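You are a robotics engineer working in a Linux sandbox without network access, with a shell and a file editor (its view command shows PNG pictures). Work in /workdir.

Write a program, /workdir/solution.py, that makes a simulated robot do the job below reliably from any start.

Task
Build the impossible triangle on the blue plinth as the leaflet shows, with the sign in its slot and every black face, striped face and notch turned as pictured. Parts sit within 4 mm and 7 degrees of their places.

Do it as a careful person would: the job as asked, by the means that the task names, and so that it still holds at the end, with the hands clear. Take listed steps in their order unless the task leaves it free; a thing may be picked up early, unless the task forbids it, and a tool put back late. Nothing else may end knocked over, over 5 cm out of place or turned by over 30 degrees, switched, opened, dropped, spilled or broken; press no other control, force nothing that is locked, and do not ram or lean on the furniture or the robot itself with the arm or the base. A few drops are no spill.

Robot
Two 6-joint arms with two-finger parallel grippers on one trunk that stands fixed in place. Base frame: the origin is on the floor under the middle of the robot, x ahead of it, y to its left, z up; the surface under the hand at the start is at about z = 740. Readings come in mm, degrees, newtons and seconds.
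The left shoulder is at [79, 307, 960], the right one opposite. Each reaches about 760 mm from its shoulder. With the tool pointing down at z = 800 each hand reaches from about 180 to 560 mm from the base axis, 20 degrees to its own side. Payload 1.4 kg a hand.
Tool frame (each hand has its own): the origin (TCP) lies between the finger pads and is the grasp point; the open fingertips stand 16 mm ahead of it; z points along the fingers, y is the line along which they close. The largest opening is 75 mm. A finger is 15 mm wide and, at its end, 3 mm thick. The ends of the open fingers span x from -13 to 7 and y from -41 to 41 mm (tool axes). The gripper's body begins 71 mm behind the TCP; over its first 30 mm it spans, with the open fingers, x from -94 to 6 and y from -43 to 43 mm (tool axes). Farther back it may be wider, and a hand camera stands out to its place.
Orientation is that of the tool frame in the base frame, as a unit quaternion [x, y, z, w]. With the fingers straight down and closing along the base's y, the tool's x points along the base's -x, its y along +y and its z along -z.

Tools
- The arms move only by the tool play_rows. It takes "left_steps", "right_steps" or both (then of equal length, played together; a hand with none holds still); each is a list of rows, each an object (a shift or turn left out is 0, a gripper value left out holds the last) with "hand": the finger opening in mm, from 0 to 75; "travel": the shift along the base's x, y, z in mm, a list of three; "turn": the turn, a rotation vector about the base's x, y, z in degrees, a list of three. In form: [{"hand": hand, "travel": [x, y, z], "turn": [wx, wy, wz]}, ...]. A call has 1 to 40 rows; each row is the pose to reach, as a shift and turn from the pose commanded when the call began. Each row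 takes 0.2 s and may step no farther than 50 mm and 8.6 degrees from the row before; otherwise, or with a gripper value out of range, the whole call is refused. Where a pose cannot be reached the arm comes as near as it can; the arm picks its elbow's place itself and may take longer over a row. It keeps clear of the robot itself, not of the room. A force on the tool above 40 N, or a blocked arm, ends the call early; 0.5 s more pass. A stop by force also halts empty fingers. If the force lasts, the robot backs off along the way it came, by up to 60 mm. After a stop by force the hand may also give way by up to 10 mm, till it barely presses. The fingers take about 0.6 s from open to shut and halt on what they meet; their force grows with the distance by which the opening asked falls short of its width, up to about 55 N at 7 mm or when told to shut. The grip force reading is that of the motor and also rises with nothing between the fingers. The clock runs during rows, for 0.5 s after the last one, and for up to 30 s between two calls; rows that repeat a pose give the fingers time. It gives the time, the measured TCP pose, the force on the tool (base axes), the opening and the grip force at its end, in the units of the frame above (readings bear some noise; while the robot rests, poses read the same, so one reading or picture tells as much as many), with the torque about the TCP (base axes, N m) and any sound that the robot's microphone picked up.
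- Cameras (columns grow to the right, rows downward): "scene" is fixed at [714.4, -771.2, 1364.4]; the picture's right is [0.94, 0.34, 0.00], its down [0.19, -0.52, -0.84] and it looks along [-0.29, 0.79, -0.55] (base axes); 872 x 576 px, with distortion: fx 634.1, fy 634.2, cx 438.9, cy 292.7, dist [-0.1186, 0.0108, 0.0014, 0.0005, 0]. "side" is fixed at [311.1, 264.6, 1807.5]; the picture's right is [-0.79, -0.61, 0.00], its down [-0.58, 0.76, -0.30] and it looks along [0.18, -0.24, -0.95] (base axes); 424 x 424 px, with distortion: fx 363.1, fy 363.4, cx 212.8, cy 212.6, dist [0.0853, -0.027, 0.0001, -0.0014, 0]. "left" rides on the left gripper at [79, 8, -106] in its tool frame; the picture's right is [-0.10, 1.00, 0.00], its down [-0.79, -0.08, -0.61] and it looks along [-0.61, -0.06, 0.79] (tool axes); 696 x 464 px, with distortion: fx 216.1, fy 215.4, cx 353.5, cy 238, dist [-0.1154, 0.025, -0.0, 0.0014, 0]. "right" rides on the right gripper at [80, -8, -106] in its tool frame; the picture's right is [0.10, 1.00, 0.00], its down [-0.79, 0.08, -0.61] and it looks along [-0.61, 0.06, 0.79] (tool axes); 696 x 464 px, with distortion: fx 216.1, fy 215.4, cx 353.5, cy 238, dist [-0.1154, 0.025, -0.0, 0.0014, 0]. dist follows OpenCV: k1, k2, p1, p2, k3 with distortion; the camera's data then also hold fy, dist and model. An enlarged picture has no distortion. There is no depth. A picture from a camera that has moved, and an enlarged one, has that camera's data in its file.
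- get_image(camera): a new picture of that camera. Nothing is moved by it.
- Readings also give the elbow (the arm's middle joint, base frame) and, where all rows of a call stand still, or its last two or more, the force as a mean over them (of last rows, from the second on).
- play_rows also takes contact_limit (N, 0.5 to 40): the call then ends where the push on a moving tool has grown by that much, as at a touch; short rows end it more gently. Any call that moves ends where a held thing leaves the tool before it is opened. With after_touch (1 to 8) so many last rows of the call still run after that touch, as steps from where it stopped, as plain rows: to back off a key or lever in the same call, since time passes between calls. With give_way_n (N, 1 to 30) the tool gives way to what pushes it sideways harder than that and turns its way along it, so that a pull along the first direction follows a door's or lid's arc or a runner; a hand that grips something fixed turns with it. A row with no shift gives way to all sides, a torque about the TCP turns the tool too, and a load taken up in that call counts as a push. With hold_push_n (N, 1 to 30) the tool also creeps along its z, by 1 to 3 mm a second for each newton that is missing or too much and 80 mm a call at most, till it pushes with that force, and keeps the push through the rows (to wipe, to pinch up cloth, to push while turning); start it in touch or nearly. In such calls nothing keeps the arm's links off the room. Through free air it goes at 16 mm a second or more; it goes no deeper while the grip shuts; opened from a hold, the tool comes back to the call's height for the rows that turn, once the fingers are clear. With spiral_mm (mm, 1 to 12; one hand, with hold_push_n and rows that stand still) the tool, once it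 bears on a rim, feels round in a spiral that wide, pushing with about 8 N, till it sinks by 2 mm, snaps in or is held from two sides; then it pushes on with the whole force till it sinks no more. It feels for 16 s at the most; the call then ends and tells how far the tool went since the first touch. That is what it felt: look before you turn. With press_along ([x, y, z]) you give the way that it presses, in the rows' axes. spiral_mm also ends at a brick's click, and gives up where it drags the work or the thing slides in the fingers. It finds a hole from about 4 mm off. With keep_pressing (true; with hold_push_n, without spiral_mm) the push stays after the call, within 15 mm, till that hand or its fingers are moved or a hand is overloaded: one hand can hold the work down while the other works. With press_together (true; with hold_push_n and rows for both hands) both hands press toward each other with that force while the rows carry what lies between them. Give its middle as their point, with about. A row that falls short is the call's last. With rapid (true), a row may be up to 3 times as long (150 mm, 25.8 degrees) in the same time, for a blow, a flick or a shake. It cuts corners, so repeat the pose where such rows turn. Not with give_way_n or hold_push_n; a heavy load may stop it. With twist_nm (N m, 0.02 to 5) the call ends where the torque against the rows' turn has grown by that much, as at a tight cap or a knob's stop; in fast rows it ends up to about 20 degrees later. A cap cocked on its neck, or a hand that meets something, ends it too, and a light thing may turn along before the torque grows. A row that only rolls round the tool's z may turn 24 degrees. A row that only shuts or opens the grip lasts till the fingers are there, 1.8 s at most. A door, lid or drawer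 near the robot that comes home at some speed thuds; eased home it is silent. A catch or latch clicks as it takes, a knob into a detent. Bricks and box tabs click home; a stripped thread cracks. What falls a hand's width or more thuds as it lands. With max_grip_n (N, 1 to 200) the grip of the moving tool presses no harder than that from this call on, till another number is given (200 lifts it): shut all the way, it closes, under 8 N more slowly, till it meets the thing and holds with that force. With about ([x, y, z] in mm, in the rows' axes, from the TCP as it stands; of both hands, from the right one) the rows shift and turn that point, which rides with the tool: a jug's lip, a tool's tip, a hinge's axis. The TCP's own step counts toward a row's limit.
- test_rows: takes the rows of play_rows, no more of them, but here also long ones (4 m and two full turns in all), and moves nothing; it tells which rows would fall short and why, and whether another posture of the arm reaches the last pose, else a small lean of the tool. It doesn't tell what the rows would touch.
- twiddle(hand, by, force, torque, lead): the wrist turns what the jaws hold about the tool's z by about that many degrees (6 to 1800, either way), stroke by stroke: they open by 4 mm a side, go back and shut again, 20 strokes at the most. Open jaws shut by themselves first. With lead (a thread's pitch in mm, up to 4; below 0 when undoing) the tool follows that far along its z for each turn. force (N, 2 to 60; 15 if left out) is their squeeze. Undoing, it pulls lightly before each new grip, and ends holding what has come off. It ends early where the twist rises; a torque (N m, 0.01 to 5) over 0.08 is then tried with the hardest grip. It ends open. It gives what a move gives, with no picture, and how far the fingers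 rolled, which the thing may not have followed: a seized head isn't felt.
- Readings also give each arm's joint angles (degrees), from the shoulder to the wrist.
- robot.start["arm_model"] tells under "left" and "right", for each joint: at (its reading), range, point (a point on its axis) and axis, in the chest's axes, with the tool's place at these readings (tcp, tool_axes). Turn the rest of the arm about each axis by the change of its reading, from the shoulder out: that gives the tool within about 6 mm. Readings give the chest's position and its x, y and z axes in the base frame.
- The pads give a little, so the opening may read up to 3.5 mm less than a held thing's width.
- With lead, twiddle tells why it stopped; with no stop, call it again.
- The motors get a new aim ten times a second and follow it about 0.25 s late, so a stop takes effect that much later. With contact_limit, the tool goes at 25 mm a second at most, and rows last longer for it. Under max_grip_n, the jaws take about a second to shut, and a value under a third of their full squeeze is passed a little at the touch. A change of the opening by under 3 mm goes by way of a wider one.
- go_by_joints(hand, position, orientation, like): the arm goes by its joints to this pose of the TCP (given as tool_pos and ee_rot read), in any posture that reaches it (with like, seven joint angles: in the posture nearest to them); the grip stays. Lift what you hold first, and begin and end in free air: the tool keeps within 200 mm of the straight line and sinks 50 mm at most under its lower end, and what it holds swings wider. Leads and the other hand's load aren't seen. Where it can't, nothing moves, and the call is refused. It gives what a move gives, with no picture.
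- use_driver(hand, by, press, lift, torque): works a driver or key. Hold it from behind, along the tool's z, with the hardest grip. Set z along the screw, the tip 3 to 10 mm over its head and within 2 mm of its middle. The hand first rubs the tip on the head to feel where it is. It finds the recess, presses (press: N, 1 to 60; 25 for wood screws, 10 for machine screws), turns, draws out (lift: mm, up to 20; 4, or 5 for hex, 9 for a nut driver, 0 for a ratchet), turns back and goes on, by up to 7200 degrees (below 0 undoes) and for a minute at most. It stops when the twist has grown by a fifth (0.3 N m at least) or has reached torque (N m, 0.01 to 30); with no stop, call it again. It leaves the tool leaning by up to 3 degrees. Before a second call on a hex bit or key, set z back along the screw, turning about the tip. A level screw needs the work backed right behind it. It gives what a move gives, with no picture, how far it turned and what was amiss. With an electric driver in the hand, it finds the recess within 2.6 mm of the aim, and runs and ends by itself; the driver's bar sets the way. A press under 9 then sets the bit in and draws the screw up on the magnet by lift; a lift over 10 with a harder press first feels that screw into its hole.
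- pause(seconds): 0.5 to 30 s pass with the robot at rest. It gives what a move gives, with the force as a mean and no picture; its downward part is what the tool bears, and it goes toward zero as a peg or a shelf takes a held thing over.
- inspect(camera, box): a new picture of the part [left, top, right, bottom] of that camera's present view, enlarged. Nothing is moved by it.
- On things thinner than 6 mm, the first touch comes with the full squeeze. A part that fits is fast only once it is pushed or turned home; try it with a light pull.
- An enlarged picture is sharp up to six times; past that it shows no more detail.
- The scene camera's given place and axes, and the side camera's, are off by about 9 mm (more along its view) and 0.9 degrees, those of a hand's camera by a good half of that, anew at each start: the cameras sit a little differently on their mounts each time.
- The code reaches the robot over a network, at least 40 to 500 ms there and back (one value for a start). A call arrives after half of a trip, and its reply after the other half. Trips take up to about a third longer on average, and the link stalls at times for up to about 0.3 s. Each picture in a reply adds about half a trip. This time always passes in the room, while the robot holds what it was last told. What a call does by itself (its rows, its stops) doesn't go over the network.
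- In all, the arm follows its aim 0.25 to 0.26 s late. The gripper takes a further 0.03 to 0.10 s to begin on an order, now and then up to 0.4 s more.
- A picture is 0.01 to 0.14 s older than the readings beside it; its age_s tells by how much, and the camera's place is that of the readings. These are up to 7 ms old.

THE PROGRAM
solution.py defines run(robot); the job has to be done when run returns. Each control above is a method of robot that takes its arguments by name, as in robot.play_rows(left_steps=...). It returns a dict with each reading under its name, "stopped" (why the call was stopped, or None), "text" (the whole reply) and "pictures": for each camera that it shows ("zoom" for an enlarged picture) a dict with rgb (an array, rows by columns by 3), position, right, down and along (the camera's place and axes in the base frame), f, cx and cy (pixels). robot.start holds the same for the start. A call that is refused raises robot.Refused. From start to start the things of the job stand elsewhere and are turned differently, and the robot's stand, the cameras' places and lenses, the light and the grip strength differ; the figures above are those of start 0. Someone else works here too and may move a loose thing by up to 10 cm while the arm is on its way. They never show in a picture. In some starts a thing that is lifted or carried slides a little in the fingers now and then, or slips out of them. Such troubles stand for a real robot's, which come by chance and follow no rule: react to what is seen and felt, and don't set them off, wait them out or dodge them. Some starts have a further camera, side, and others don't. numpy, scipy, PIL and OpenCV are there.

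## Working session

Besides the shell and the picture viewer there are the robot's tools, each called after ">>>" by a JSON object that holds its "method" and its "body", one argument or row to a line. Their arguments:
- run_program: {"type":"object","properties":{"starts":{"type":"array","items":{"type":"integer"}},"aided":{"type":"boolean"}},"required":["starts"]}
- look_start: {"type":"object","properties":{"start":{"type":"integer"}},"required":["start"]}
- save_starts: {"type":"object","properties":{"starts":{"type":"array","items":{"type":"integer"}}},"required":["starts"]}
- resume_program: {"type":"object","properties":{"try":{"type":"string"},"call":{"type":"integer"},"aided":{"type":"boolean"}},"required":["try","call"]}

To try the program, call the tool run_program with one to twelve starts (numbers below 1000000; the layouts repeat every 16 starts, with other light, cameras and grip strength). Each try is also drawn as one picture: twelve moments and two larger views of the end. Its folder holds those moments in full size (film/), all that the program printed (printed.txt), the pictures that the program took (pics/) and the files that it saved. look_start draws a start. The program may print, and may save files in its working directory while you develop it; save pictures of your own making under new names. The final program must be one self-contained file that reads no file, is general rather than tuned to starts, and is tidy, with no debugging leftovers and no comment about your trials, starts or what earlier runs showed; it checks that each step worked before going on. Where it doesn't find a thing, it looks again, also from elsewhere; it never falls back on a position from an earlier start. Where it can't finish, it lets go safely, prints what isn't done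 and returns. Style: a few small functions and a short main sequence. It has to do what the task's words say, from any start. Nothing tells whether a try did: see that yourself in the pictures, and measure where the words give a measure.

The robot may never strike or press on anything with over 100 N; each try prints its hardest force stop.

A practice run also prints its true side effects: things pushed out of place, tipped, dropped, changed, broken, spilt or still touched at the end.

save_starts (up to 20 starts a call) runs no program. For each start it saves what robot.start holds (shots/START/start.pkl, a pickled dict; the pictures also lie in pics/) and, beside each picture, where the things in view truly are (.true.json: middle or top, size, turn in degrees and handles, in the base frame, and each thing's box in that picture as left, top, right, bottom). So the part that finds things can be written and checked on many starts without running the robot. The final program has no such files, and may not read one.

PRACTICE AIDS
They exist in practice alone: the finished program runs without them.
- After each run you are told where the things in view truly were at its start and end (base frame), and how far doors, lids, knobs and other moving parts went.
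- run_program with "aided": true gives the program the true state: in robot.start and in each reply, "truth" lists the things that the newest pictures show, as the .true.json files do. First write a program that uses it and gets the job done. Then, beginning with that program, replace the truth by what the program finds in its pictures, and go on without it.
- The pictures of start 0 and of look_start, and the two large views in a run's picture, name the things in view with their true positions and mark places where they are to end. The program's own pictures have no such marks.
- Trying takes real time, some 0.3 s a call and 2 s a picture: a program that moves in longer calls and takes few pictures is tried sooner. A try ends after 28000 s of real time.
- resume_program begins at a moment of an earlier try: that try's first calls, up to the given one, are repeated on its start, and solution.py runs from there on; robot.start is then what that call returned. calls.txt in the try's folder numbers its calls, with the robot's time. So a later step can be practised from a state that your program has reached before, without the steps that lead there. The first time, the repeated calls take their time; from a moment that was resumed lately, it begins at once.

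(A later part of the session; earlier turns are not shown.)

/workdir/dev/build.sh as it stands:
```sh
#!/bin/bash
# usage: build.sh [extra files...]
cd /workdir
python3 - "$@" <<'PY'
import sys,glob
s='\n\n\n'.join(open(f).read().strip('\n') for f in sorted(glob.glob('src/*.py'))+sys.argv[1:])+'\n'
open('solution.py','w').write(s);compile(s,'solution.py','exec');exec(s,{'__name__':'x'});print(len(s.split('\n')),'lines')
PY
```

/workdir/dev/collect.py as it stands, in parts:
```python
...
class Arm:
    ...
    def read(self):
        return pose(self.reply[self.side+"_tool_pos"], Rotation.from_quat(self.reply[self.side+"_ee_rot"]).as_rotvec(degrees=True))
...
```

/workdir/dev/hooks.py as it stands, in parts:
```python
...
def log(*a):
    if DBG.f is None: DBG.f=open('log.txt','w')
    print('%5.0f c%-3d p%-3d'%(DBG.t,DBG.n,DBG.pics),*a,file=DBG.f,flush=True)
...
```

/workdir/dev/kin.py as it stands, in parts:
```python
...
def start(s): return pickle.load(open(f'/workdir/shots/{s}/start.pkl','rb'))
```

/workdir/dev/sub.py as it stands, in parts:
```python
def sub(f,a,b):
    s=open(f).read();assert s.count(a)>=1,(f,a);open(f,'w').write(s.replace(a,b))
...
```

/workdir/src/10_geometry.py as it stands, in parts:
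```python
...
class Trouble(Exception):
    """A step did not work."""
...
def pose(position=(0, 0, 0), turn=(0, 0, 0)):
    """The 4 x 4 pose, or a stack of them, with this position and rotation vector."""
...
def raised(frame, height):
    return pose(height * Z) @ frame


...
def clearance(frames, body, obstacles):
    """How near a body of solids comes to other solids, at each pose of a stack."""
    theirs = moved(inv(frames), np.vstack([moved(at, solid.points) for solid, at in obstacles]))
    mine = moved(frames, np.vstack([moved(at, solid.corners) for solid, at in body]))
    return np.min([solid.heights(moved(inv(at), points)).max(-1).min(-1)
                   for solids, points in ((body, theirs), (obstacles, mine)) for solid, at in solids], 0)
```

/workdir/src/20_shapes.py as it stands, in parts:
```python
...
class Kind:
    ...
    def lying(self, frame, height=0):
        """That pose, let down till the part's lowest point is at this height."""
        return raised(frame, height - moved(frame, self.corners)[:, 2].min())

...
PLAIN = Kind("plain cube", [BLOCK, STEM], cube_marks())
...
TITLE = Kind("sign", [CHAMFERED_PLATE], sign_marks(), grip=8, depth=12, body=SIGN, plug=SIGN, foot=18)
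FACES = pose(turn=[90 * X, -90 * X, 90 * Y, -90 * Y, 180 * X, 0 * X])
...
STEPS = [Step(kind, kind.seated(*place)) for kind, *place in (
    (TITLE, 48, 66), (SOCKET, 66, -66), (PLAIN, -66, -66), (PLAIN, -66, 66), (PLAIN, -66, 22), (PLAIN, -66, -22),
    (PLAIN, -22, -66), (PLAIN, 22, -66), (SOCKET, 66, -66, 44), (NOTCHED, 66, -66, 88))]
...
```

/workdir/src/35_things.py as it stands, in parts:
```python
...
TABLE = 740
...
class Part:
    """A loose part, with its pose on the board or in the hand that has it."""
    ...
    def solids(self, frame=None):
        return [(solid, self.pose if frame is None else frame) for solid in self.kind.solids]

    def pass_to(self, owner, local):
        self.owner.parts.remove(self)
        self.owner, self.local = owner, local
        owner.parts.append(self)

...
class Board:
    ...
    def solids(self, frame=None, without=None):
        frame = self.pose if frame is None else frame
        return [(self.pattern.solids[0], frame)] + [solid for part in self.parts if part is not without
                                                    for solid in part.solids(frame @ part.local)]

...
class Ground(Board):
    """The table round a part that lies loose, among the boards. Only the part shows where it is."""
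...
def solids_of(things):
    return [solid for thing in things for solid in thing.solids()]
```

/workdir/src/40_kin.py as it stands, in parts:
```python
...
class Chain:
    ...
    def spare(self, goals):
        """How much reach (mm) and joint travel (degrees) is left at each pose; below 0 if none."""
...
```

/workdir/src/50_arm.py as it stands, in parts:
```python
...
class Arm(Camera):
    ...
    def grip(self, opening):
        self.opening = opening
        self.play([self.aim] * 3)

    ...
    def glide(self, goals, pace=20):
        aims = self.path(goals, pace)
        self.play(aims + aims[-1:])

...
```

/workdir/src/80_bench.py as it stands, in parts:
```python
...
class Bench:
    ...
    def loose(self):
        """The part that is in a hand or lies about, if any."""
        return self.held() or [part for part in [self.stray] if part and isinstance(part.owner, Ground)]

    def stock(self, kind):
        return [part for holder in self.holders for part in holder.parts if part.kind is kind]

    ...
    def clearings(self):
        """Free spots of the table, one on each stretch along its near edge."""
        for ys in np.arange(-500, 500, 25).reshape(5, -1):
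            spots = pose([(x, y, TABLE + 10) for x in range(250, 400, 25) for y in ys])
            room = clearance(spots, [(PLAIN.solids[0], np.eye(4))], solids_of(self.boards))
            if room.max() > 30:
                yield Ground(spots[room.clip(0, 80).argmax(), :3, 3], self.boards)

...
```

```bash
cd /workdir && cat src/70_skills* src/80_bench* src/90_main*
```

```text
# ---------------------------------------------------------------- picking and plugging

def measure(arm, part, others, spread=(1., 2.5), wrong_turns=()):
    """A part's pose on its board or in the hand, from an enlarged picture."""
    view = arm.close_up(part.pose @ pose(-8 * Z), (64, 64, 72))
    fit, *rivals = (part.fit(view, hand_solids(arm.width, arm.pose) + others, spread, turn) for turn in (0, *wrong_turns))
    if fit.share < .4 or any(rival.score > fit.score + 25 for rival in rivals):
        raise Trouble(f"the {part.kind.name} is not as it should be")
    return inv(part.owner.pose) @ fit.pose


def steer(arm, board, goal, tolerance):
    """Brings the hand by sight to a pose over a board."""
    for _ in range(4):
        if arm.spare([board.pose @ goal])[0] < -2 * tolerance:
            raise Trouble(f"the {arm.name} arm does not reach far enough")
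        arm.ease(board.pose @ goal)
        arm.look(board)
        miss = gap(arm.pose, board.pose @ goal) * [1, 1, .7, 1, 1, 1]
        if within(miss, tolerance, tolerance):
            return
    if not within(miss, 2 * tolerance, 2 * tolerance):
        raise Trouble(f"the {arm.name} hand does not get to its place")


def take_hold(grasp):
    """Brings the hand round a part and shuts it."""
    arm, part, board = grasp.arm, grasp.part, grasp.part.owner
    arm.opening = grasp.width + SPARE_OPENING
    arm.travel(raised(part.pose @ grasp.hold, 85))
    arm.look(board)
    steer(arm, board, raised(part.local @ grasp.hold, 48), 5)
    measure(arm, part, board.solids(without=part), wrong_turns=[90])
    steer(arm, board, raised(part.local @ grasp.hold, HEADROOM * isinstance(board, Ground)), 2.5)
    if np.ptp(moved(part.pose, part.kind.corners)[:, 2]) < 2 * HEADROOM:
        arm.push([part.pose @ grasp.hold], -Z)
    arm.grip(0)
    if abs(arm.width - grasp.width) > 3:
        raise Trouble(f"the fingers missed the {part.kind.name}")
    arm.look(board, part)


def pick(grasp):
    arm, part = grasp.arm, grasp.part
    take_hold(grasp)
    part.grasp = grasp
    part.pass_to(arm, inv(arm.pose) @ part.pose)
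    arm.push([raised(arm.pose, height) for height in (25, 65)])


def let_go(arm):
    crowded = arm.pose[2, 3] < BOARD_TOP + 50
    arm.grip(min(arm.width + SPARE_OPENING, 75) if crowded else 75)
    arm.glide([raised(arm.pose, 55)], 12)


def set_down(part, ground, seat):
    """Lays a held part on the table."""
    arm, tool = part.owner, ground.pose @ seat @ inv(part.local)
    arm.travel(raised(tool, 50))
    arm.ease(raised(tool, 25))
    arm.push([raised(tool, HEADROOM / 2)], rows=6)
    part.pass_to(ground, seat)
    let_go(arm)


class Plugging:
    """Dips a corner of the held plug into its hole, slides it to the hole's corner, rights it and presses."""

    def __init__(self, part, board, seat, towards):
        self.arm, self.part, self.board, self.signs = part.owner, part, board, np.append(towards, 1)
        self.mouth = seat @ pose((HOLE_DEPTH - part.kind.foot) * Z)
        self.below = board.parts_at(raised(self.mouth, -16))
        self.size = part.kind.plug[:2]
        self.corner = np.append(towards * self.size / 2, 0)
        self.tilt = 18 / np.cbrt(self.size) + self.mouth[2, 3] / 25
        self.short = -.5 - np.minimum(self.size, 26) / 3.5

    def tool(self, offset, height, tilt):
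        """The hand over the board, with the plug's corner so far from the hole's and with that share of the tilt."""
        towards = self.signs[:2]
        tipped = pose(self.corner + (*(towards * offset), height), np.cross(Z, (*(towards * self.tilt * tilt), 0)))
        return self.mouth @ tipped @ pose(self.part.kind.foot * Z - self.corner) @ inv(self.part.local)

    def push(self, *stages, **options):
        """Each stage has an offset, a height, a share of the tilt, and a force towards the corner and upwards."""
        forces = [(self.board.pose @ self.mouth)[:3, :3] @ (self.signs * stage[3]) for stage in stages]
        self.arm.push([self.board.pose @ self.tool(*stage[:3]) for stage in stages], forces, **options)

    def look(self):
        """How far the plug's leading edge is from the hole's corner, and how high its lowest corner stands."""
        view, mouth = self.arm.look(self.board), self.board.pose @ self.mouth
        self.part.local = measure(self.arm, self.part, self.board.solids(), [.3, .6])
        for part in self.below:
            mouth = part.fit(view, self.arm.solids(), [.8, 3.5]).pose @ inv(part.pose) @ mouth
        local = inv(mouth) @ self.part.pose @ pose(-self.part.kind.foot * Z)
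        *offset, height = (moved(local, self.corner[None])[0] - self.corner) * self.signs
        return offset - min(height, 0) * local[:2, 2] * self.signs[:2], height

    def land(self):
        steer(self.arm, self.board, self.tool(self.short, 52, 1), 6)
        self.part.local = measure(self.arm, self.part, self.board.solids(), [1., 2.])
        steer(self.arm, self.board, self.tool(self.short, 7, 1), 2.5)
        self.push((self.short, -1, 1, 0), (self.short, -1, 1, -2 * Z), rows=3, shake=.8)

    def slide(self):
        for turn in range(4):
            offset, height = self.look()
            there = offset > -(.75 + .5 * turn + (height < -2.5)) * np.minimum(1, 24 / self.size)
            if (offset > 2.5 + self.size / 16).any() or (offset < -self.size).any() or turn == 3 and not there.all():
                return False
            if there.all() and height < -.5:
                return True
            self.push((0, -2, 1, (*np.where(there, .7, 1.5 + .4 * turn), -2.5 - (height > 0))), rows=5)
        return False

    def press(self):
        self.push((0, -4, 1, (1.3, 1.3, -3)), (0, -10, -.1, (.7, .7, -4)), (0, -14, -.3, -6 * Z), (0, -14, .2, -6 * Z),
                  (0, -14, 0, -2 * Z), rows=3, fade=4)
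        return self.look()[1] < -8


def plug_in(part, board, seat):
    arm, seats = part.owner, seat @ part.kind.symmetries
    seat = seats[arm.spare(board.pose @ seats @ inv(part.local)).argmax()]
    arm.travel(raised(board.pose @ seat @ inv(part.local), 90))
    part.local = measure(arm, part, [], [2., 4.])
    arm.look(board)
    ways = [Plugging(part, board, seat, np.array(towards)) for towards in itertools.product((-1, 1), repeat=2)]
    merits = ease_of(arm, board.pose @ [way.tool(0, 0, 1) for way in ways], arm.width, board.solids())
    for _ in range(4):
        way = ways[merits.argmax()]
        merits[merits.argmax()] -= 1
        way.land()
        if way.slide() and way.press():
            part.pass_to(board, seat)
            return let_go(arm)
        arm.push([raised(arm.pose, 45)])
        part.local = measure(arm, part, board.solids(), [2., 4.])
    raise Trouble(f"the {part.kind.name} does not go in")


def drag(grasp, goal):
    """Slides a board by a part that stands in it."""
    arm, board = grasp.arm, grasp.part.owner
    take_hold(grasp)
    hold, lead = inv(board.pose) @ arm.pose, np.zeros(6)
    for _ in range(4):
        arm.push([nudged(goal @ hold, lead)], -Z, rows=8, shake=.5)
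        board.pose = levelled(arm.pose, hold)
        arm.look(board, grasp.part)
        if within(gap(board.pose, goal), 12, 12):
            break
        lead += np.clip(gap(board.pose @ hold, goal @ hold), -25, 25)
    arm.push([board.pose @ hold], -2 * Z, fade=6, shake=.8)
    let_go(arm)
# ---------------------------------------------------------------- knowing where everything is

class Bench:
    """The arms, the cameras and the boards; and how often the present step has gone wrong."""

    def __init__(self, robot):
        self.arms = [Arm(robot, name) for name in ("left", "right")]
        self.cameras = [Camera(robot, name) for name in ("side", "scene") if name in robot.start["pictures"]] + self.arms
        self.plinth, *self.holders = self.boards = [Board(PLINTH), Board(HOLDER), Board(HOLDER)]
        self.stray, self.last, self.troubles = None, np.zeros(3), 0
        for holder, (x, y) in itertools.product(self.holders, HOLDER.holes):
            Part(SOME_CUBE, holder, SOME_CUBE.seated(x, y))

    def held(self):
        return [part for arm in self.arms for part in arm.parts]

    def seated(self):
        return [part for board in self.boards for part in board.parts]

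    def loose(self):
        """The part that is in a hand or lies about, if any."""
        return self.held() or [part for part in [self.stray] if part and isinstance(part.owner, Ground)]

    def stock(self, kind):
        return [part for holder in self.holders for part in holder.parts if part.kind is kind]

    def nearer_arm(self, board):
        return min(self.arms, key=lambda arm: norm(arm.shoulder - board.pose[:3, 3]))

    def use(self, arm):
        """Gets the other arm out of this one's way."""
        for other in self.arms:
            if other is not arm:
                other.park()
        return arm

    def stand_back(self):
        for arm in self.arms:
            if arm.width < 2:
                arm.parts.clear()
            if not arm.opening and not arm.parts:
                let_go(arm)
            arm.park()

    def locate(self, board):
        """Searches one camera's view after another for a board."""
        taken = [other.pose[:3, 3] for other in self.boards if other is not board and other.pose is not None]
        for camera in np.roll(self.cameras, -(self.troubles // 3)):
            spots = coloured_spots(camera.view(), board.pattern, 200)
            for spot in spots if board.pose is None else sorted(spots, key=lambda spot: norm(spot - board.pose[:3, 3])):
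                if all(norm(spot - other) > 110 for other in taken):
                    view = camera.close_up(pose(spot), (270, 270, 90))
                    fit = fit_any_turn(view, board.marks(), board.solids(np.eye(4)), spot, solids_of(self.arms))
                    found = levelled(camera.place(), inv(fit.pose) @ camera.place())
                    if fit.share > .5 and fit.found > 80 and all(norm(found[:3, 3] - other) > 100 for other in taken):
                        board.pose = found
                        return
        raise Trouble(f"no camera shows the {board.pattern.name}")

    def overlook(self, board, lean=25):
        """Has the nearer hand look at a board from above; after a trouble, from a different side."""
        arm = self.use(self.nearer_arm(board))
        x, y, _ = board.pose[:3, 3] - arm.shoulder
        heading = np.degrees(np.arctan2(y, x)) + (0, 20, -20)[self.troubles % 3]
        arm.travel(pose((*board.pose[:2, 3], TRAVEL_HEIGHT), heading * Z) @ leaning(0, lean, -40 * X))
        arm.look(board)
        return arm

    def take_stock(self, holder):
        """Sees which part stands where on a holder, and how it is turned."""
        arm = self.overlook(holder)
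        view = arm.close_up(raised(holder.pose, 20), (110, 180, 50))
        for choices in 2 * HOLDER_SEATS:
            standing = [part for kind, x, y in choices for part in holder.parts_at(kind.seated(x, y))]
            holder.parts = [part for part in holder.parts if part not in standing]
            found = identify(view, holder, choices, arm.solids() + holder.solids())
            if found:
                Part(found[0], holder, found[1])

    def find_fallen(self, kind):
        """Looks on and round one board after another for a part that is in no hole."""
        for lean, board in itertools.product((25, 0), sorted(self.boards, key=lambda board: norm(board.pose[:3, 3] - self.last))):
            arm = self.overlook(board, lean)
            for spot in coloured_spots(arm.view(), kind, 40, solids_of(self.arms + self.seated())):
                view = arm.close_up(pose(spot), (90, 90, 60))
                fit = fit_any_turn(view, kind.marks, [(solid, np.eye(4)) for solid in kind.solids], spot,
                                   solids_of(self.arms + self.boards), FACES, (11, 11, 11, 8, 8, 12))
                if fit.share > .65 and fit.found > 30:
                    ground = Ground(fit.pose[:3, 3], self.boards)
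                    return Part(kind, ground, inv(ground.pose) @ at_rest(kind, fit.pose, view.eye))

    def survey(self, kind):
        """Finds the boards and the parts; and a part of this kind, if one is missing."""
        self.last = next((arm.pose[:3, 3] for arm in self.arms if arm.parts), self.stray.pose[:3, 3] if self.stray else self.last)
        self.stand_back()
        for arm in self.arms:
            arm.bias[PLANAR] = 0
            if arm.mount is arm.given_mount:
                arm.calibrate()
        for board in self.boards:
            self.locate(board)
        if not self.held():
            for holder in self.holders:
                self.take_stock(holder)
            seen, needed = (collections.Counter(each.kind for each in some) for some in (self.seated(), STEPS))
            self.stray = self.find_fallen(kind) if kind in needed - seen else None
            if seen - needed or needed - seen and not self.stray and self.troubles < 2:
                raise Trouble("the parts in sight are not those of the kit")

    def clearings(self):
        """Free spots of the table, one on each stretch along its near edge."""
        for ys in np.arange(-500, 500, 25).reshape(5, -1):
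            spots = pose([(x, y, TABLE + 10) for x in range(250, 400, 25) for y in ys])
            room = clearance(spots, [(PLAIN.solids[0], np.eye(4))], solids_of(self.boards))
            if room.max() > 30:
                yield Ground(spots[room.clip(0, 80).argmax(), :3, 3], self.boards)

    def free_place(self, board, wanted, room):
        """The pose nearest to the wanted one that a board can slide to, with so much room to the others."""
        own, others = board.solids(np.eye(4))[:1], [other.solids()[0] for other in self.boards if other is not board]
        way = gap(board.pose, wanted)
        ways = way + [(x, y, 0, 0, 0, 0) for x in range(-150, 151, 15) for y in range(-90, 91, 15)]
        rooms = [clearance(nudged(board.pose, ways * share), own, others) for share in np.linspace(0, 1, 6)]
        ways = np.vstack([ways[np.min(rooms, 0) >= min(room, rooms[0][0])], 0 * way])
        return nudged(board.pose, ways[norm((ways - way)[:, :3], axis=1).argmin()])
# ---------------------------------------------------------------- the job

WITHIN_REACH = np.array([440, 10, BOARD_TOP])
TRIES_A_STEP = 8


def slide(bench, board, goal):
    """Slides a board by its socket cube, unless a tower stands on that."""
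    handles = [part for part in board.parts if part.kind is SOCKET]
    if len(handles) == 1 and not within(gap(board.pose, goal), 25, 20):
        there = ratings(bench.arms, SOCKET, [goal @ handles[0].local], board.solids(goal, without=handles[0]))[0]
        merits = picking_ratings(bench.arms, handles[0]) + there
        if merits.max() > 2 * AWKWARD:
            grasp = best_grasp(bench.arms, handles[0], merits)
            bench.use(grasp.arm)
            drag(grasp, goal)


def draw_near(bench, board, place):
    if board.home is None:
        board.home = board.pose
    slide(bench, board, bench.free_place(board, pose(place - board.pose[:3, 3]) @ board.pose, 25))


def put_back(bench, board):
    if board.home is not None:
        slide(bench, board, bench.free_place(board, board.home, 0))
        board.home = None


def arrange(bench, step):
    """Draws a board near where the step is beyond easy reach, and puts the others back."""
    kind, wanted = STEPS[step].kind, {}
    if kind is PLAIN:
        wanted[bench.plinth] = WITHIN_REACH
    for sign in bench.stock(TITLE) if kind is TITLE else []:
        if (picking_ratings(bench.arms, sign) + placing_ratings(bench, step)).max() < AWKWARD + bench.troubles:
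            way = (bench.nearer_arm(sign.owner).shoulder - sign.pose[:3, 3]) * (1, 1, 0)
            wanted[sign.owner] = sign.owner.pose[:3, 3] + way * max(0, 1 - 450 / norm(way))
    for board in bench.boards[::-1]:
        if board in wanted:
            draw_near(bench, board, wanted[board])
        elif kind is not TITLE:
            put_back(bench, board)


def add_part(bench, todo):
    """Brings the part for the next step into its seat on the plinth, and sees that it sits well."""
    plinth, board, step = bench.plinth, None, STEPS[todo[0]]
    while board is not plinth:
        parts = bench.loose() or plinth.parts_at(step.seat) or bench.stock(step.kind)
        if not parts:
            raise Trouble(f"no {step.kind.name} is to be seen")
        grasp, board, seat = plan_move(bench, parts, todo)
        arm, part = bench.use(grasp.arm), grasp.part
        if not arm.parts:
            pick(grasp)
        (set_down if isinstance(board, Ground) else plug_in)(part, board, seat)
    arm.look(plinth)
    if not within(gap(part.local, measure(arm, part, plinth.solids(without=part))), 3, 5):
        raise Trouble(f"the {part.kind.name} does not sit well")


def build(bench, todo):
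    bench.survey(STEPS[todo[0]].kind)
    for part in bench.held():
        if bench.troubles % 2 == 0 and part is not bench.stray:
            plug_in(part, *part.origin)
    while todo:
        if not bench.loose():
            arrange(bench, todo[0])
        add_part(bench, todo)
        todo.pop(0)
        bench.troubles = 0


def worked(action, *arguments):
    try:
        action(*arguments)
        return True
    except Trouble as trouble:
        print("Trouble:", trouble)
        return False


def tidy_up(bench):
    """Leaves the hands empty and clear, and the boards where they were."""
    for part in bench.held():
        if part is bench.stray or not worked(plug_in, part, *part.origin):
            ground = min(bench.clearings(), key=lambda ground: norm(ground.pose[:3, 3] - part.pose[:3, 3]))
            worked(set_down, part, ground, part.kind.lying(leaning(0, 0) @ part.local))
    for board in bench.boards:
        worked(bench.stand_back)
        worked(put_back, bench, board)
    worked(bench.stand_back)


def run(robot):
    bench, todo = Bench(robot), list(range(len(STEPS)))
    while not worked(build, bench, todo) and bench.troubles < TRIES_A_STEP:
        bench.troubles += 1
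    tidy_up(bench)
    print("Not done: " + ", ".join(STEPS[step].kind.name for step in todo) if todo else "The triangle is built.")
```

```bash
cd /workdir && cat dev/hooks.py dev/fake.py dev/mock.py dev/M dev/L dev/show.py dev/crop.py
```

```text
# ======== development hooks
import sys, pickle, time, traceback, os
np.set_printoptions(precision=1, suppress=True, linewidth=220, floatmode='fixed', sign=' ')
class DBG: t=0; n=0; f=None; truth=None; pics=0; robot=None; elbow={}; ids=[]
def log(*a):
    if DBG.f is None: DBG.f=open('log.txt','w')
    print('%5.0f c%-3d p%-3d'%(DBG.t,DBG.n,DBG.pics),*a,file=DBG.f,flush=True)
KN={'plain cube':PLAIN,'socket cube':SOCKET,'notched cube':NOTCHED,'title sign':TITLE}
class Spy:
    def __init__(s,r): s.r=r;s.start=r.start;s.Refused=r.Refused
    def __getattr__(s,k):
        def f(**kw):
            r=getattr(s.r,k)(**kw);DBG.n+=1;DBG.t=r.get('time',DBG.t)
            DBG.elbow.update({a:r[a+'_joint angles'][3] for a in('left','right') if a+'_joint angles' in r})
            if 'truth' in r: DBG.truth=r['truth']
            if r.get('stopped'): log('STOPPED',r['stopped'])
            for l in r.get('text','').split('\n'):
                if any(w in l.lower() for w in('sound','thud','click','heard')): log('SOUND',l[:200])
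            for name,p in (r.get('pictures') or {}).items():
                DBG.pics+=1;os.makedirs('d',exist_ok=True);q=dict(p);q['rgb']=cv2.imencode('.jpg',np.asarray(p['rgb']),[1,93])[1];pickle.dump(q,open(f'd/{DBG.pics:03d}.pic','wb'))
            return r
        return f
def _dump(view,marks,own,frame,others,f):
    os.makedirs('d',exist_ok=True)
    with open(f'd/{DBG.pics:03d}.fit','ab') as o: pickle.dump(dict(eye=view.eye,axes=view.axes,marks=placed(in_sight(view,marks,own,f.pose,others),f.pose).astype('f4'),frame=frame,pose=f.pose,found=f.found,shown=f.shown,n=len(marks),others=[(s.corners,a) for s,a in others]),o)
_best_fit=best_fit
def best_fit(view,marks,own,frame,others,spread,pivot=None,reach=8,rounds=4):
    f=_best_fit(view,marks,own,frame,others,spread,pivot,reach,rounds)
    if rounds==1: return f
    _dump(view,marks,own,frame,others,f)
    log('    fit',len(marks),f.found,f.shown,'%.2f'%f.share,gap(frame,f.pose))
    return f
def after(owner,name,fn):
    old=owner[name] if isinstance(owner,dict) else getattr(owner,name)
    def new(*a,**k):
        r=old(*a,**k);fn(r,*a,**k);return r
    owner.__setitem__(name,new) if isinstance(owner,dict) else setattr(owner,name,new)
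def _note(r,w):
    arm=w.arm;t=gap(np.eye(4),inv(w.board.pose@w.mouth)@w.part.pose)[3:];q=arm.chain.solve(np.array([arm.read,arm.aim]))[0]
    log('  ',sys._getframe(2).f_code.co_name.ljust(6),'c',np.append(*r),'tilt',np.array([t[1]*w.signs[0],-t[0]*w.signs[1],t[2]]),'dq',(q[1]-q[0])[:5],'elb %.0f'%DBG.elbow.get(arm.name,0))
after(Plugging,'look',_note)
def _way(r,w):
    d=w.mouth[:3,:3]@(w.signs*[1,1,0]);z=w.tool(0,0,0)[:3,0]
    log('  WAY',w.signs[:2],'outward %.0f'%(-d[:2]@z[:2]/norm(z[:2])))
after(Plugging,'land',_way)
after(globals(),'take_hold',lambda r,g:log('  held',g.arm.width,gap(g.arm.pose,g.part.pose@g.hold)))
after(globals(),'drag',lambda r,g,goal:log('dragged',g.part.owner.pattern.name,gap(g.part.owner.pose,goal),g.part.owner.pose[:2,3]))
after(globals(),'steer',lambda r,a,b,goal,t:log('  steer',t,gap(a.pose,b.pose@goal),'lag',a.lag[:3]))
after(globals(),'best_grasp',lambda g,arms,part,m:log('GRASP',g.part.kind.name,g.arm.name,'merit %.1f'%m.max(),'head',HEADINGS[g.choice[1]],'lean',LEANS[g.choice[1]],'w',g.width))
after(globals(),'plan_move',lambda r,b,*a:r[1] is b.plinth or log('DETOUR',r[1].pattern.name,(r[1].pose@r[2])[:3,3],'peg',-(r[1].pose@r[2])[:3,2]))
_grip=Arm.grip
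def _g(a,o):
    r=a.read;_grip(a,o)
    if o: log('  opened',gap(r,a.read))
Arm.grip=_g
after(globals(),'fit_any_turn',lambda f,v,m,own,spot,*o:log(' any',len(m),spot,f.found,f.shown,'%.2f'%f.share,gap(np.eye(4),f.pose)))
after(Bench,'locate',lambda r,s,b:log('LOCATED',b.pattern.name,gap(np.eye(4),b.pose)[PLANAR]))
after(Bench,'take_stock',lambda r,s,b:log('STOCK',*sorted('%s(%.0f,%.0f,%.0f)'%(p.kind.name[:2],*gap(np.eye(4),p.local)[PLANAR]) for p in b.parts)))
after(Bench,'find_fallen',lambda r,s,k:log('FALLEN',*((r.pose[:3,3],'peg',-r.pose[:3,2],'y',r.pose[:3,1]) if r else [None])))
_fine=fine_fit
def fine_fit(view,marks,own,frame,others,*a,**k):
    f=_fine(view,marks,own,frame,others,*a,**k)
    if 'identify' in(sys._getframe(1).f_code.co_name,sys._getframe(2).f_code.co_name): DBG.ids.append('%d/%d'%(f.score,f.shown));_dump(view,marks,own,frame,others,f)
    return f
def _id(r,v,b,c,o): log('  ident',*c[0][1:],*DBG.ids);DBG.ids.clear()
after(globals(),'identify',_id)
def true_survey(s,kind=None):
    if s.plinth.pose is not None: return s.stand_back()
    T=s.arms[0].robot.start['truth'];T=T if isinstance(T,list) else T['things']
    for a in s.arms: a.park();a.calibrate()
    for b,n in zip([s.plinth]+s.holders,('plinth','cube holder','sign holder')):
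        t=[t for t in T if t['name']==n][0];b.pose=pose(np.add(t['centre'],12*Z),t['yaw']*Z);b.parts=[]
    for k,x,y,r in((PLAIN,35,-68,0),(PLAIN,-35,-68,90),(PLAIN,35,2,90),(SOCKET,-35,2,0),(PLAIN,35,69,0)): Part(k,s.holders[0],k.seated(x,y,0,r))
    for k,x,y,r in((PLAIN,35,-68,0),(PLAIN,-35,-68,0),(NOTCHED,35,2,0),(SOCKET,-35,2,90),(TITLE,0,69,0)): Part(k,s.holders[1],k.seated(x,y,0,r))
after(globals(),'measure',lambda r,a,p,*x,**k:log(*(('placed',) if sys._getframe(2).f_code.co_name=='add_part' else('    meas',)),gap(p.local,r)))
_print=print
def print(*a,**k):
    if 'file' not in k: log('PRINT',*a,*([f.name for f in traceback.extract_tb(a[-1].__traceback__) if f.name!='new'] if isinstance(a[-1],Exception) else []))
    _print(*a,**k)
def _cams(r,s,robot):
    k=int(robot.start['left_tool_pos'][0]*10)%3;s.cameras=s.cameras[(0,-3,-2)[k]:];log('CAMS',[c.name for c in s.cameras])
after(Bench,'__init__',_cams)
_run=run
def run(robot):
    t=time.time()
    try: _run(Spy(robot));log('END');print('ran to end, robot time',DBG.t,'real %.0f cpu %.0f'%(time.time()-t,time.process_time()))
    except Exception as e: log(traceback.format_exc());print('EXC',repr(e)[:200],DBG.t)
# ======== fake disturbances
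class FK: n=0;rng=None
def _shift(board):
    if FK.rng is None: FK.rng=np.random.default_rng(int(abs(board.pose[0,3])*100))
    FK.n+=1
    if FK.rng.random()<.22:
        a=FK.rng.uniform(0,6.3);d=FK.rng.uniform(20,100);s=np.array([d*np.cos(a),d*np.sin(a),0,0,0,FK.rng.uniform(-20,20)*FK.rng.integers(2)])
        board.pose=nudged(board.pose,s);log('FAKE',board.pattern.name,sys._getframe(1).f_code.co_name,s[PLANAR])
_th,_pi=take_hold,plug_in
def take_hold(g): _shift(g.part.owner);return _th(g)
def plug_in(p,b,s): _shift(b);return _pi(p,b,s)
"""Kinematic stand-in for the robot: catches Python errors and checks planning."""
import sys,os,shutil;sys.path.insert(0,'/workdir/dev')
from kin import truth,start
src=open('/workdir/solution.py').read()
def rand(s,G):
    np=G['np'];u=np.random.default_rng(s).uniform;pose=G['pose']
    while 1:
        T=[dict(name=n,centre=[u(*x),u(*y),752],yaw=u(*w)) for n,x,y,w in(('plinth',(490,600),(-30,60),(-165,-115)),('cube holder',(380,580),(230,380),(-125,-50)),('sign holder',(380,570),(-350,-195),(-125,-50)))]
        F=[pose(t['centre'],[0,0,t['yaw']]) for t in T]
        if G['clearance'](F[0][None],[(G['PLINTH'].solids[0],np.eye(4))],[(G['HOLDER'].solids[0],f) for f in F[1:]])[0]>20: G['log']('LAYOUT',[(np.round(t['centre'][:2]),round(t['yaw'])) for t in T]);return T
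for s in map(int,sys.argv[1:]):
    d=f'/tmp/mock{s}';shutil.rmtree(d,ignore_errors=True);os.makedirs(d);os.chdir(d)
    G={'__name__':'x'};exec(compile(src,'solution.py','exec'),G);np=G['np'];pose=G['pose'];R=G['Rotation'];inv=G['inv']
    G['_best_fit']=lambda view,marks,own,frame,*a,**k:G['Fit'](frame,100,100)
    G['Bench'].survey=G['true_survey'];G['MOCK']=True;G['STIFFNESS']*=1e6
    class Robot:
        class Refused(Exception): pass
        def __init__(r):
            r.start=start(s%16);r.start['truth']=truth(s) if s<16 else rand(s,G);r.now=dict(r.start,pictures={});r.t=0
            r.T={a:pose(r.start[a+'_tool_pos'],R.from_quat(r.start[a+'_ee_rot']).as_rotvec(degrees=True)) for a in('left','right')}
            r.M={a:inv(r.T[a])@G['camera_pose'](r.start['pictures'][a]) for a in r.T};r.w={a:75 for a in r.T};r.C={a:G['Chain'](r.start,a) for a in r.T}
        def play_rows(r,**k):
            for a in r.T:
                rows=k.get(a+'_steps')
                if not rows: continue
                assert len(rows)<=40
                P=G['nudged'](r.T[a],np.array([[0]*6]+[x['travel']+x['turn'] for x in rows]));g=G['gap'](P[:-1],P[1:])
                assert np.linalg.norm(g[:,:3],axis=1).max()<50 and np.linalg.norm(g[:,3:],axis=1).max()<8.6,g
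                r.T[a]=P[-1];h=rows[-1]['hand'];assert 0<=h<=75
                if h>0: r.w[a]=h
                r.t+=.2*len(rows)+.8
                r.now.update({a+'_tool_pos':P[-1][:3,3],a+'_ee_rot':R.from_matrix(P[-1][:3,:3]).as_quat(),a+'_gripper_width':h or r.w[a]-G['SPARE_OPENING'],a+'_joint angles':np.insert(r.C[a].solve(P[-1:])[0][0],2,0),'time':r.t,'stopped':None,'text':''})
            return dict(r.now)
        def inspect(r,camera,box):
            p=dict(r.start['pictures'][camera]);r.t+=.6
            if camera in r.T: C=r.T[camera]@r.M[camera];p.update(position=C[:3,3],right=C[:3,0],down=C[:3,1],along=C[:3,2])
            return {'pictures':{'zoom':p}}
    G['run'](Robot())
#!/bin/bash
# summary of mock runs
for s in "$@"; do echo -n "$s: "; grep -E "GRASP|DETOUR|PRINT [TrN][rao]|Error" /tmp/mock$s/log.txt | sed -E 's/.*GRASP (..).* (l|r)[a-z]+ merit -([0-9]+).*lean ([0-9]+).*/\1\2\3\/\4/; s/.*DETOUR.*/D/; s/.*ran to end.*cpu/cpu/; s/.*PRINT Trouble: (.{20}).*/[\1]/' | tr '\n' ' '; echo; done
#!/bin/bash
# compact log: L run [grep pattern]
grep -vE ' fit | meas ' /workdir/runs/$1/log.txt | grep -E "${2:-.}" | sed -E 's/ slip.*//; s/ +/ /g; s/\[ /[/g' | cut -c1-170
import sys,pickle,glob,os
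exec('\n'.join(open(f).read() for f in sorted(glob.glob('src/[1-3]0*.py'))+['dev/draw.py']))
ims=[];run=None
for a in sys.argv[1:]:
    if not a.isdigit(): run=a if os.path.isdir(a) else 'runs/'+a;continue
    p=pickle.load(open(f'{run}/d/{int(a):03d}.pic','rb'));p['rgb']=cv2.imdecode(p['rgb'],1);v=View(p,camera_pose(p));items=[];tx=f'{run[5:]} p{a}'
    if os.path.exists(f'{run}/d/{int(a):03d}.fit') and not os.environ.get('RAW'):
        o=open(f'{run}/d/{int(a):03d}.fit','rb')
        while o.peek(1):
            f=pickle.load(o);C=np.eye(4);C[:3,:3]=f['axes'].T;C[:3,3]=f['eye'];items.append(placed(f['marks'].astype(float),camera_pose(p)@inv(C)));tx+=f" {f['found']}/{f['shown']}"
    ims.append(draw(v,items,tx))
n=len(ims);sheet(ims,'view/a.png',min(n,2 if n in(2,4) else 3),1.3 if n==1 else 1 if n in(2,4) else .8)
import sys,pickle,glob,os
exec('\n'.join(open(f).read() for f in sorted(glob.glob('src/[1-3]0*.py'))+['dev/draw.py']))
ims=[]
for a in sys.argv[1:]:
    run,n,x,y,w=a.split(',');run='runs/'+run;n,x,y,w=int(n),int(x),int(y),int(w);k=600/w
    p=pickle.load(open(f'{run}/d/{n:03d}.pic','rb'));p['rgb']=cv2.imdecode(p['rgb'],1);v=View(p,camera_pose(p))
    A=np.array([[k,0,300-k*x],[0,k,300-k*y]]);im=cv2.warpAffine((255*(p['rgb']/255)**.6).astype('u1'),A,(600,600),flags=2)
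    if os.path.exists(f'{run}/d/{n:03d}.fit') and not os.environ.get('RAW'):
      o=open(f'{run}/d/{n:03d}.fit','rb')
      while o.peek(1):
        f=pickle.load(o);C=np.eye(4);C[:3,:3]=f['axes'].T;C[:3,3]=f['eye']
        for q in v.pixels(moved(camera_pose(p)@inv(C),f['marks'][:,0].astype(float)))*k+A[:,2]: cv2.circle(im,(int(q[0]*16),int(q[1]*16)),20,(0,255,0),-1,cv2.LINE_AA,4)
    ims.append(im)
ims+=[0*ims[0]]*(-len(ims)%min(3,len(ims)))
cv2.imwrite('view/a.png',np.vstack([np.hstack(ims[i:i+3]) for i in range(0,len(ims),3)])[...,::-1])
```

```bash
cd /workdir && ls runs | tail; ls runs/* | tail -30; nproc; free -g
```

```text
025_start7003
025_start7005
025_start7006
025_start7007
025_start7008
025_start7009
025_start7011
025_start7012
025_start7014
025_start7016
calls.txt
film
film.png
pics
printed.txt
solution.py

runs/025_start7012:
calls.txt
film
film.png
pics
printed.txt
solution.py

runs/025_start7014:
calls.txt
film
film.png
pics
printed.txt
solution.py

runs/025_start7016:
calls.txt
film
film.png
pics
printed.txt
solution.py
2
               total        used        free      shared  buff/cache   available
Mem:               3           0           3           0           0           3
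Swap:              0           0           0
```

```bash
cd /workdir && cat > dev/stray.py <<'EOF'
# ======== mock: a part lies about
_ts=true_survey
def true_survey(s,kind=None):
    first=s.plinth.pose is None
    _ts(s,kind)
    if first: s.rng=np.random.default_rng(int(abs(s.plinth.pose[0,3])*100))
_add=add_part
def add_part(bench,todo):
    kind=STEPS[todo[0]].kind
    if todo[0] in (0,1,2,9) and bench.troubles==0 and not bench.loose():
        part=bench.stock(kind)[0];r=bench.rng
        while 1:
            spot=part.pose[:3,3]+r.uniform(-140,140,3)
            g=Ground(spot,bench.boards);face=r.integers(2 if kind is TITLE else 5)
            local=kind.lying(pose(turn=r.uniform(0,360)*Z)@FACES[face])
            if clearance((g.pose@local)[None],[(s,np.eye(4)) for s in kind.solids],solids_of(bench.boards))[0]>12: break
        part.owner.parts.remove(part);bench.stray=Part(kind,g,local)
        log('PRINT STRAY',kind.name,spot[:2],'face',face,'peg',-local[:3,2])
    t=time.process_time()
    try: _add(bench,todo)
    except Trouble as e:
        log('PRINT FAILED',e)
        if bench.stray: 
            bench.stray.pass_to(bench.plinth,STEPS[todo[0]].seat)
    log('PRINT cpu %.1f'%(time.process_time()-t))
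EOF
export OMP_NUM_THREADS=1; dev/build.sh dev/hooks.py dev/stray.py && (timeout 500 python3 dev/mock.py 0 1 2 3 >/dev/null & timeout 500 python3 dev/mock.py 4 5 6 7 >/dev/null; wait); for s in 0 1 2 3 4 5 6 7; do echo == $s; grep -E "STRAY|FAILED|DETOUR|Error|GRASP|cpu" /tmp/mock$s/log.txt | awk '/STRAY/{p=1} p{print} /cpu/{p=0}' | sed -E 's/^ *[0-9]+ c[0-9]+ +p[0-9]+ +//; s/ +/ /g; s/PRINT //' | tr '\n' '|' | sed 's/|STRAY/\nSTRAY/g; s/GRASP [a-z]* cube/G/g; s/GRASP sign/G/g; s/merit //g; s/DETOUR fallen part/DT/g'; echo; done
```

```text
1354 lines
== 0
STRAY sign [ 546.1 -187.5] face 0 peg [ 0.0 1.0 -0.0]|G right -60.9 head 90 lean -75 w 50.0|DT [ 250.0 100.0 743.0] peg [ 0.9 0.5 -0.0]|G left -42.0 head 270 lean 55 w 50.0|cpu 18.4
STRAY socket cube [ 570.2 231.9] face 2 peg [ 0.7 0.7 -0.0]|G left -41.9 head 180 lean -60 w 32.0|DT [ 250.0 -100.0 756.0] peg [ 0.9 -0.5 -0.0]|G right -28.3 head 0 lean 50 w 32.0|cpu 54.5
STRAY plain cube [ 236.7 205.1] face 4 peg [-0.0 -0.0 1.0]|G right -69.0 head 180 lean -130 w 32.0|DT [ 250.0 -300.0 756.0] peg [-0.0 -1.0 -0.0]|G left -36.8 head 180 lean -40 w 32.0|DETOUR holder [ 340.7 302.4 792.0] peg [-0.0 -0.0 -1.0]|G left -10.4 head 270 lean 15 w 32.0|cpu 59.4
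STRAY notched cube [ 430.5 -429.8] face 3 peg [ 1.0 -0.2 -0.0]|G right -40.9 head 0 lean -80 w 32.0|DT [ 250.0 -100.0 756.0] peg [ 0.9 -0.5 -0.0]|G right -28.6 head 180 lean 50 w 32.0|cpu 57.8|
== 1
STRAY sign [ 634.4 -326.4] face 1 peg [-0.9 0.5 -0.0]|G right -62.5 head 90 lean 125 w 50.0|DT [ 250.0 100.0 743.0] peg [-0.5 -0.9 -0.0]|G left -42.7 head 90 lean 55 w 50.0|cpu 18.3
STRAY socket cube [ 510.7 369.9] face 3 peg [-1.0 0.0 -0.0]|G left -43.7 head 180 lean 140 w 32.0|DT [ 250.0 -300.0 756.0] peg [ 0.0 1.0 -0.0]|G right -28.5 head 180 lean 50 w 32.0|cpu 54.2
STRAY plain cube [ 573.2 128.9] face 3 peg [-0.3 -0.9 -0.0]|FAILED no hand can bring the plain cube to its place|cpu 26.4
STRAY notched cube [ 463.3 -387.1] face 3 peg [ 0.0 -1.0 -0.0]|G right -41.7 head 0 lean -80 w 32.0|DT [ 250.0 -100.0 756.0] peg [ 0.9 -0.5 -0.0]|G right -28.4 head 180 lean 50 w 32.0|cpu 59.6|
== 2
STRAY sign [ 394.7 -406.3] face 0 peg [ 0.7 0.7 -0.0]|G right -47.5 head 270 lean 55 w 50.0|cpu 10.8
STRAY socket cube [ 281.0 184.4] face 4 peg [ 0.0 -0.0 1.0]|G right -60.7 head 0 lean -130 w 32.0|DT [ 250.0 -300.0 756.0] peg [-0.0 -1.0 -0.0]|G right -28.7 head 180 lean 50 w 32.0|cpu 59.2
STRAY plain cube [ 257.9 317.0] face 4 peg [ 0.0 0.0 1.0]|
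== 3

== 4
STRAY sign [ 546.0 -438.8] face 0 peg [-0.0 -1.0 -0.0]|G right -61.7 head 90 lean -70 w 50.0|DT [ 250.0 100.0 743.0] peg [ 0.9 0.5 -0.0]|G left -42.1 head 270 lean 55 w 50.0|cpu 17.6
STRAY socket cube [ 317.7 416.2] face 4 peg [-0.0 -0.0 1.0]|G left -69.8 head 270 lean -130 w 32.0|DT [ 250.0 400.0 756.0] peg [ 0.5 -0.9 -0.0]|G left -28.3 head 90 lean 50 w 32.0|cpu 54.3
STRAY plain cube [ 288.6 138.9] face 1 peg [-0.6 0.8 -0.0]|G right -44.0 head 270 lean -65 w 32.0|DT [ 250.0 75.0 756.0] peg [ 0.9 0.5 -0.0]|G left -30.2 head 90 lean 50 w 32.0|cpu 57.5
STRAY notched cube [ 563.8 -468.2] face 1 peg [-0.2 -1.0 -0.0]|G right -82.8 head 270 lean -60 w 32.0|DT [ 250.0 100.0 756.0] peg [ 0.9 0.5 -0.0]|G left -28.3 head 90 lean 50 w 32.0|cpu 57.3|
== 5
STRAY sign [ 454.6 -406.5] face 0 peg [-0.4 0.9 -0.0]|G right -56.1 head 270 lean 105 w 50.0|DT [ 250.0 100.0 743.0] peg [-0.5 -0.9 -0.0]|G left -42.4 head 270 lean 55 w 50.0|cpu 20.5
STRAY socket cube [ 474.6 232.2] face 3 peg [-0.8 0.6 -0.0]|G left -42.7 head 180 lean 100 w 32.0|DT [ 250.0 -100.0 756.0] peg [-0.5 0.9 -0.0]|G right -28.4 head 180 lean 50 w 32.0|cpu 58.8
STRAY plain cube [ 367.3 334.5] face 3 peg [ 1.0 0.2 -0.0]|G left -49.5 head 0 lean -80 w 32.0|DT [ 250.0 -100.0 756.0] peg [ 0.9 -0.5 -0.0]|G left -37.1 head 0 lean -40 w 32.0|DETOUR holder [ 478.8 300.8 792.0] peg [-0.0 -0.0 -1.0]|G left -12.3 head 0 lean 20 w 32.0|cpu 59.9
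STRAY notched cube [ 374.1 -421.4] face 0 peg [ 0.7 -0.7 -0.0]|G right -51.6 head 90 lean -40 w 32.0|DETOUR holder [ 321.1 -283.4 792.0] peg [-0.0 -0.0 -1.0]|G left -13.5 head 90 lean 50 w 32.0|cpu 34.5|
== 6
STRAY sign [ 478.5 -178.2] face 1 peg [-0.6 -0.8 -0.0]|G right -56.1 head 90 lean 105 w 50.0|DT [ 250.0 100.0 743.0] peg [-0.5 -0.9 -0.0]|G left -42.2 head 90 lean 55 w 50.0|cpu 22.3
STRAY socket cube [ 459.6 468.1] face 3 peg [ 0.9 -0.4 -0.0]|FAILED no hand can bring the socket cube to its place|cpu 27.8
STRAY plain cube [ 368.3 446.5] face 2 peg [-0.8 -0.6 -0.0]|
== 7
```

```bash
cd /workdir && cat dev/sub.py && python3 - <<'EOF'
exec(open('dev/sub.py').read())
import glob
s=open('src/80_bench.py').read()
a=s.index('    def clearings'); b=s.index('    def free_place')
s=s[:a]+'''    def clearings(self):
        """A free spot of the table before each arm."""
        for side in (-1, 1):
            spots = pose([(x, side * y, TABLE + 10) for x in range(250, 400, 25) for y in (100, 125, 75, 150, 50, 175)])
            room = clearance(spots, [(PLAIN.solids[0], np.eye(4))], solids_of(self.boards))
            if room.max() > 30:
                yield Ground(spots[room.clip(0, 80).argmax(), :3, 3], self.boards)

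'''+s[b:]
open('src/80_bench.py','w').write(s)
EOF
cat > dev/drop.py <<'EOF'
# ======== fake drops
class DR: done=set(); rng=None; todo=None; lists=[[0],[1],[1,2],[0,1],[1,8,9],[1,2]]
_pick=pick
def pick(g):
    _pick(g);k=DR.todo[0];arm=g.arm
    if k in DR.done or k==8: return
    DR.done.add(k);r=DR.rng;a=r.uniform(0,6.3);d=r.uniform(20,110)*np.array([np.cos(a),np.sin(a),0])
    goal=pose(d)@arm.pose
    if arm.spare([goal])[0]<0: goal=pose(-d)@arm.pose
    arm.glide([goal],10);arm.grip(arm.width+20);arm.glide([raised(arm.pose,40)]);arm.grip(0)
    log('DROPPED',g.part.kind.name,d[:2]);raise Trouble('fake drop')
_build=build
def build(bench,todo):
    if DR.todo is None:
        h=int(abs(bench.arms[0].robot.start['right_tool_pos'][1])*10+bench.arms[0].lens['f']*100);DR.rng=np.random.default_rng(h)
        todo[:]=DR.lists[h%len(DR.lists)];DR.todo=todo;log('TODO',todo)
    _build(bench,todo)
TRIES_A_STEP=4
EOF
dev/build.sh dev/hooks.py dev/drop.py
```

```text
def sub(f,a,b):
    s=open(f).read();assert s.count(a)>=1,(f,a);open(f,'w').write(s.replace(a,b))
def between(f,a,b,new):
    s=open(f).read();i=s.index(a);j=s.index(b,i+1) if b else len(s);open(f,'w').write(s[:i]+new+s[j:])
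1347 lines
```

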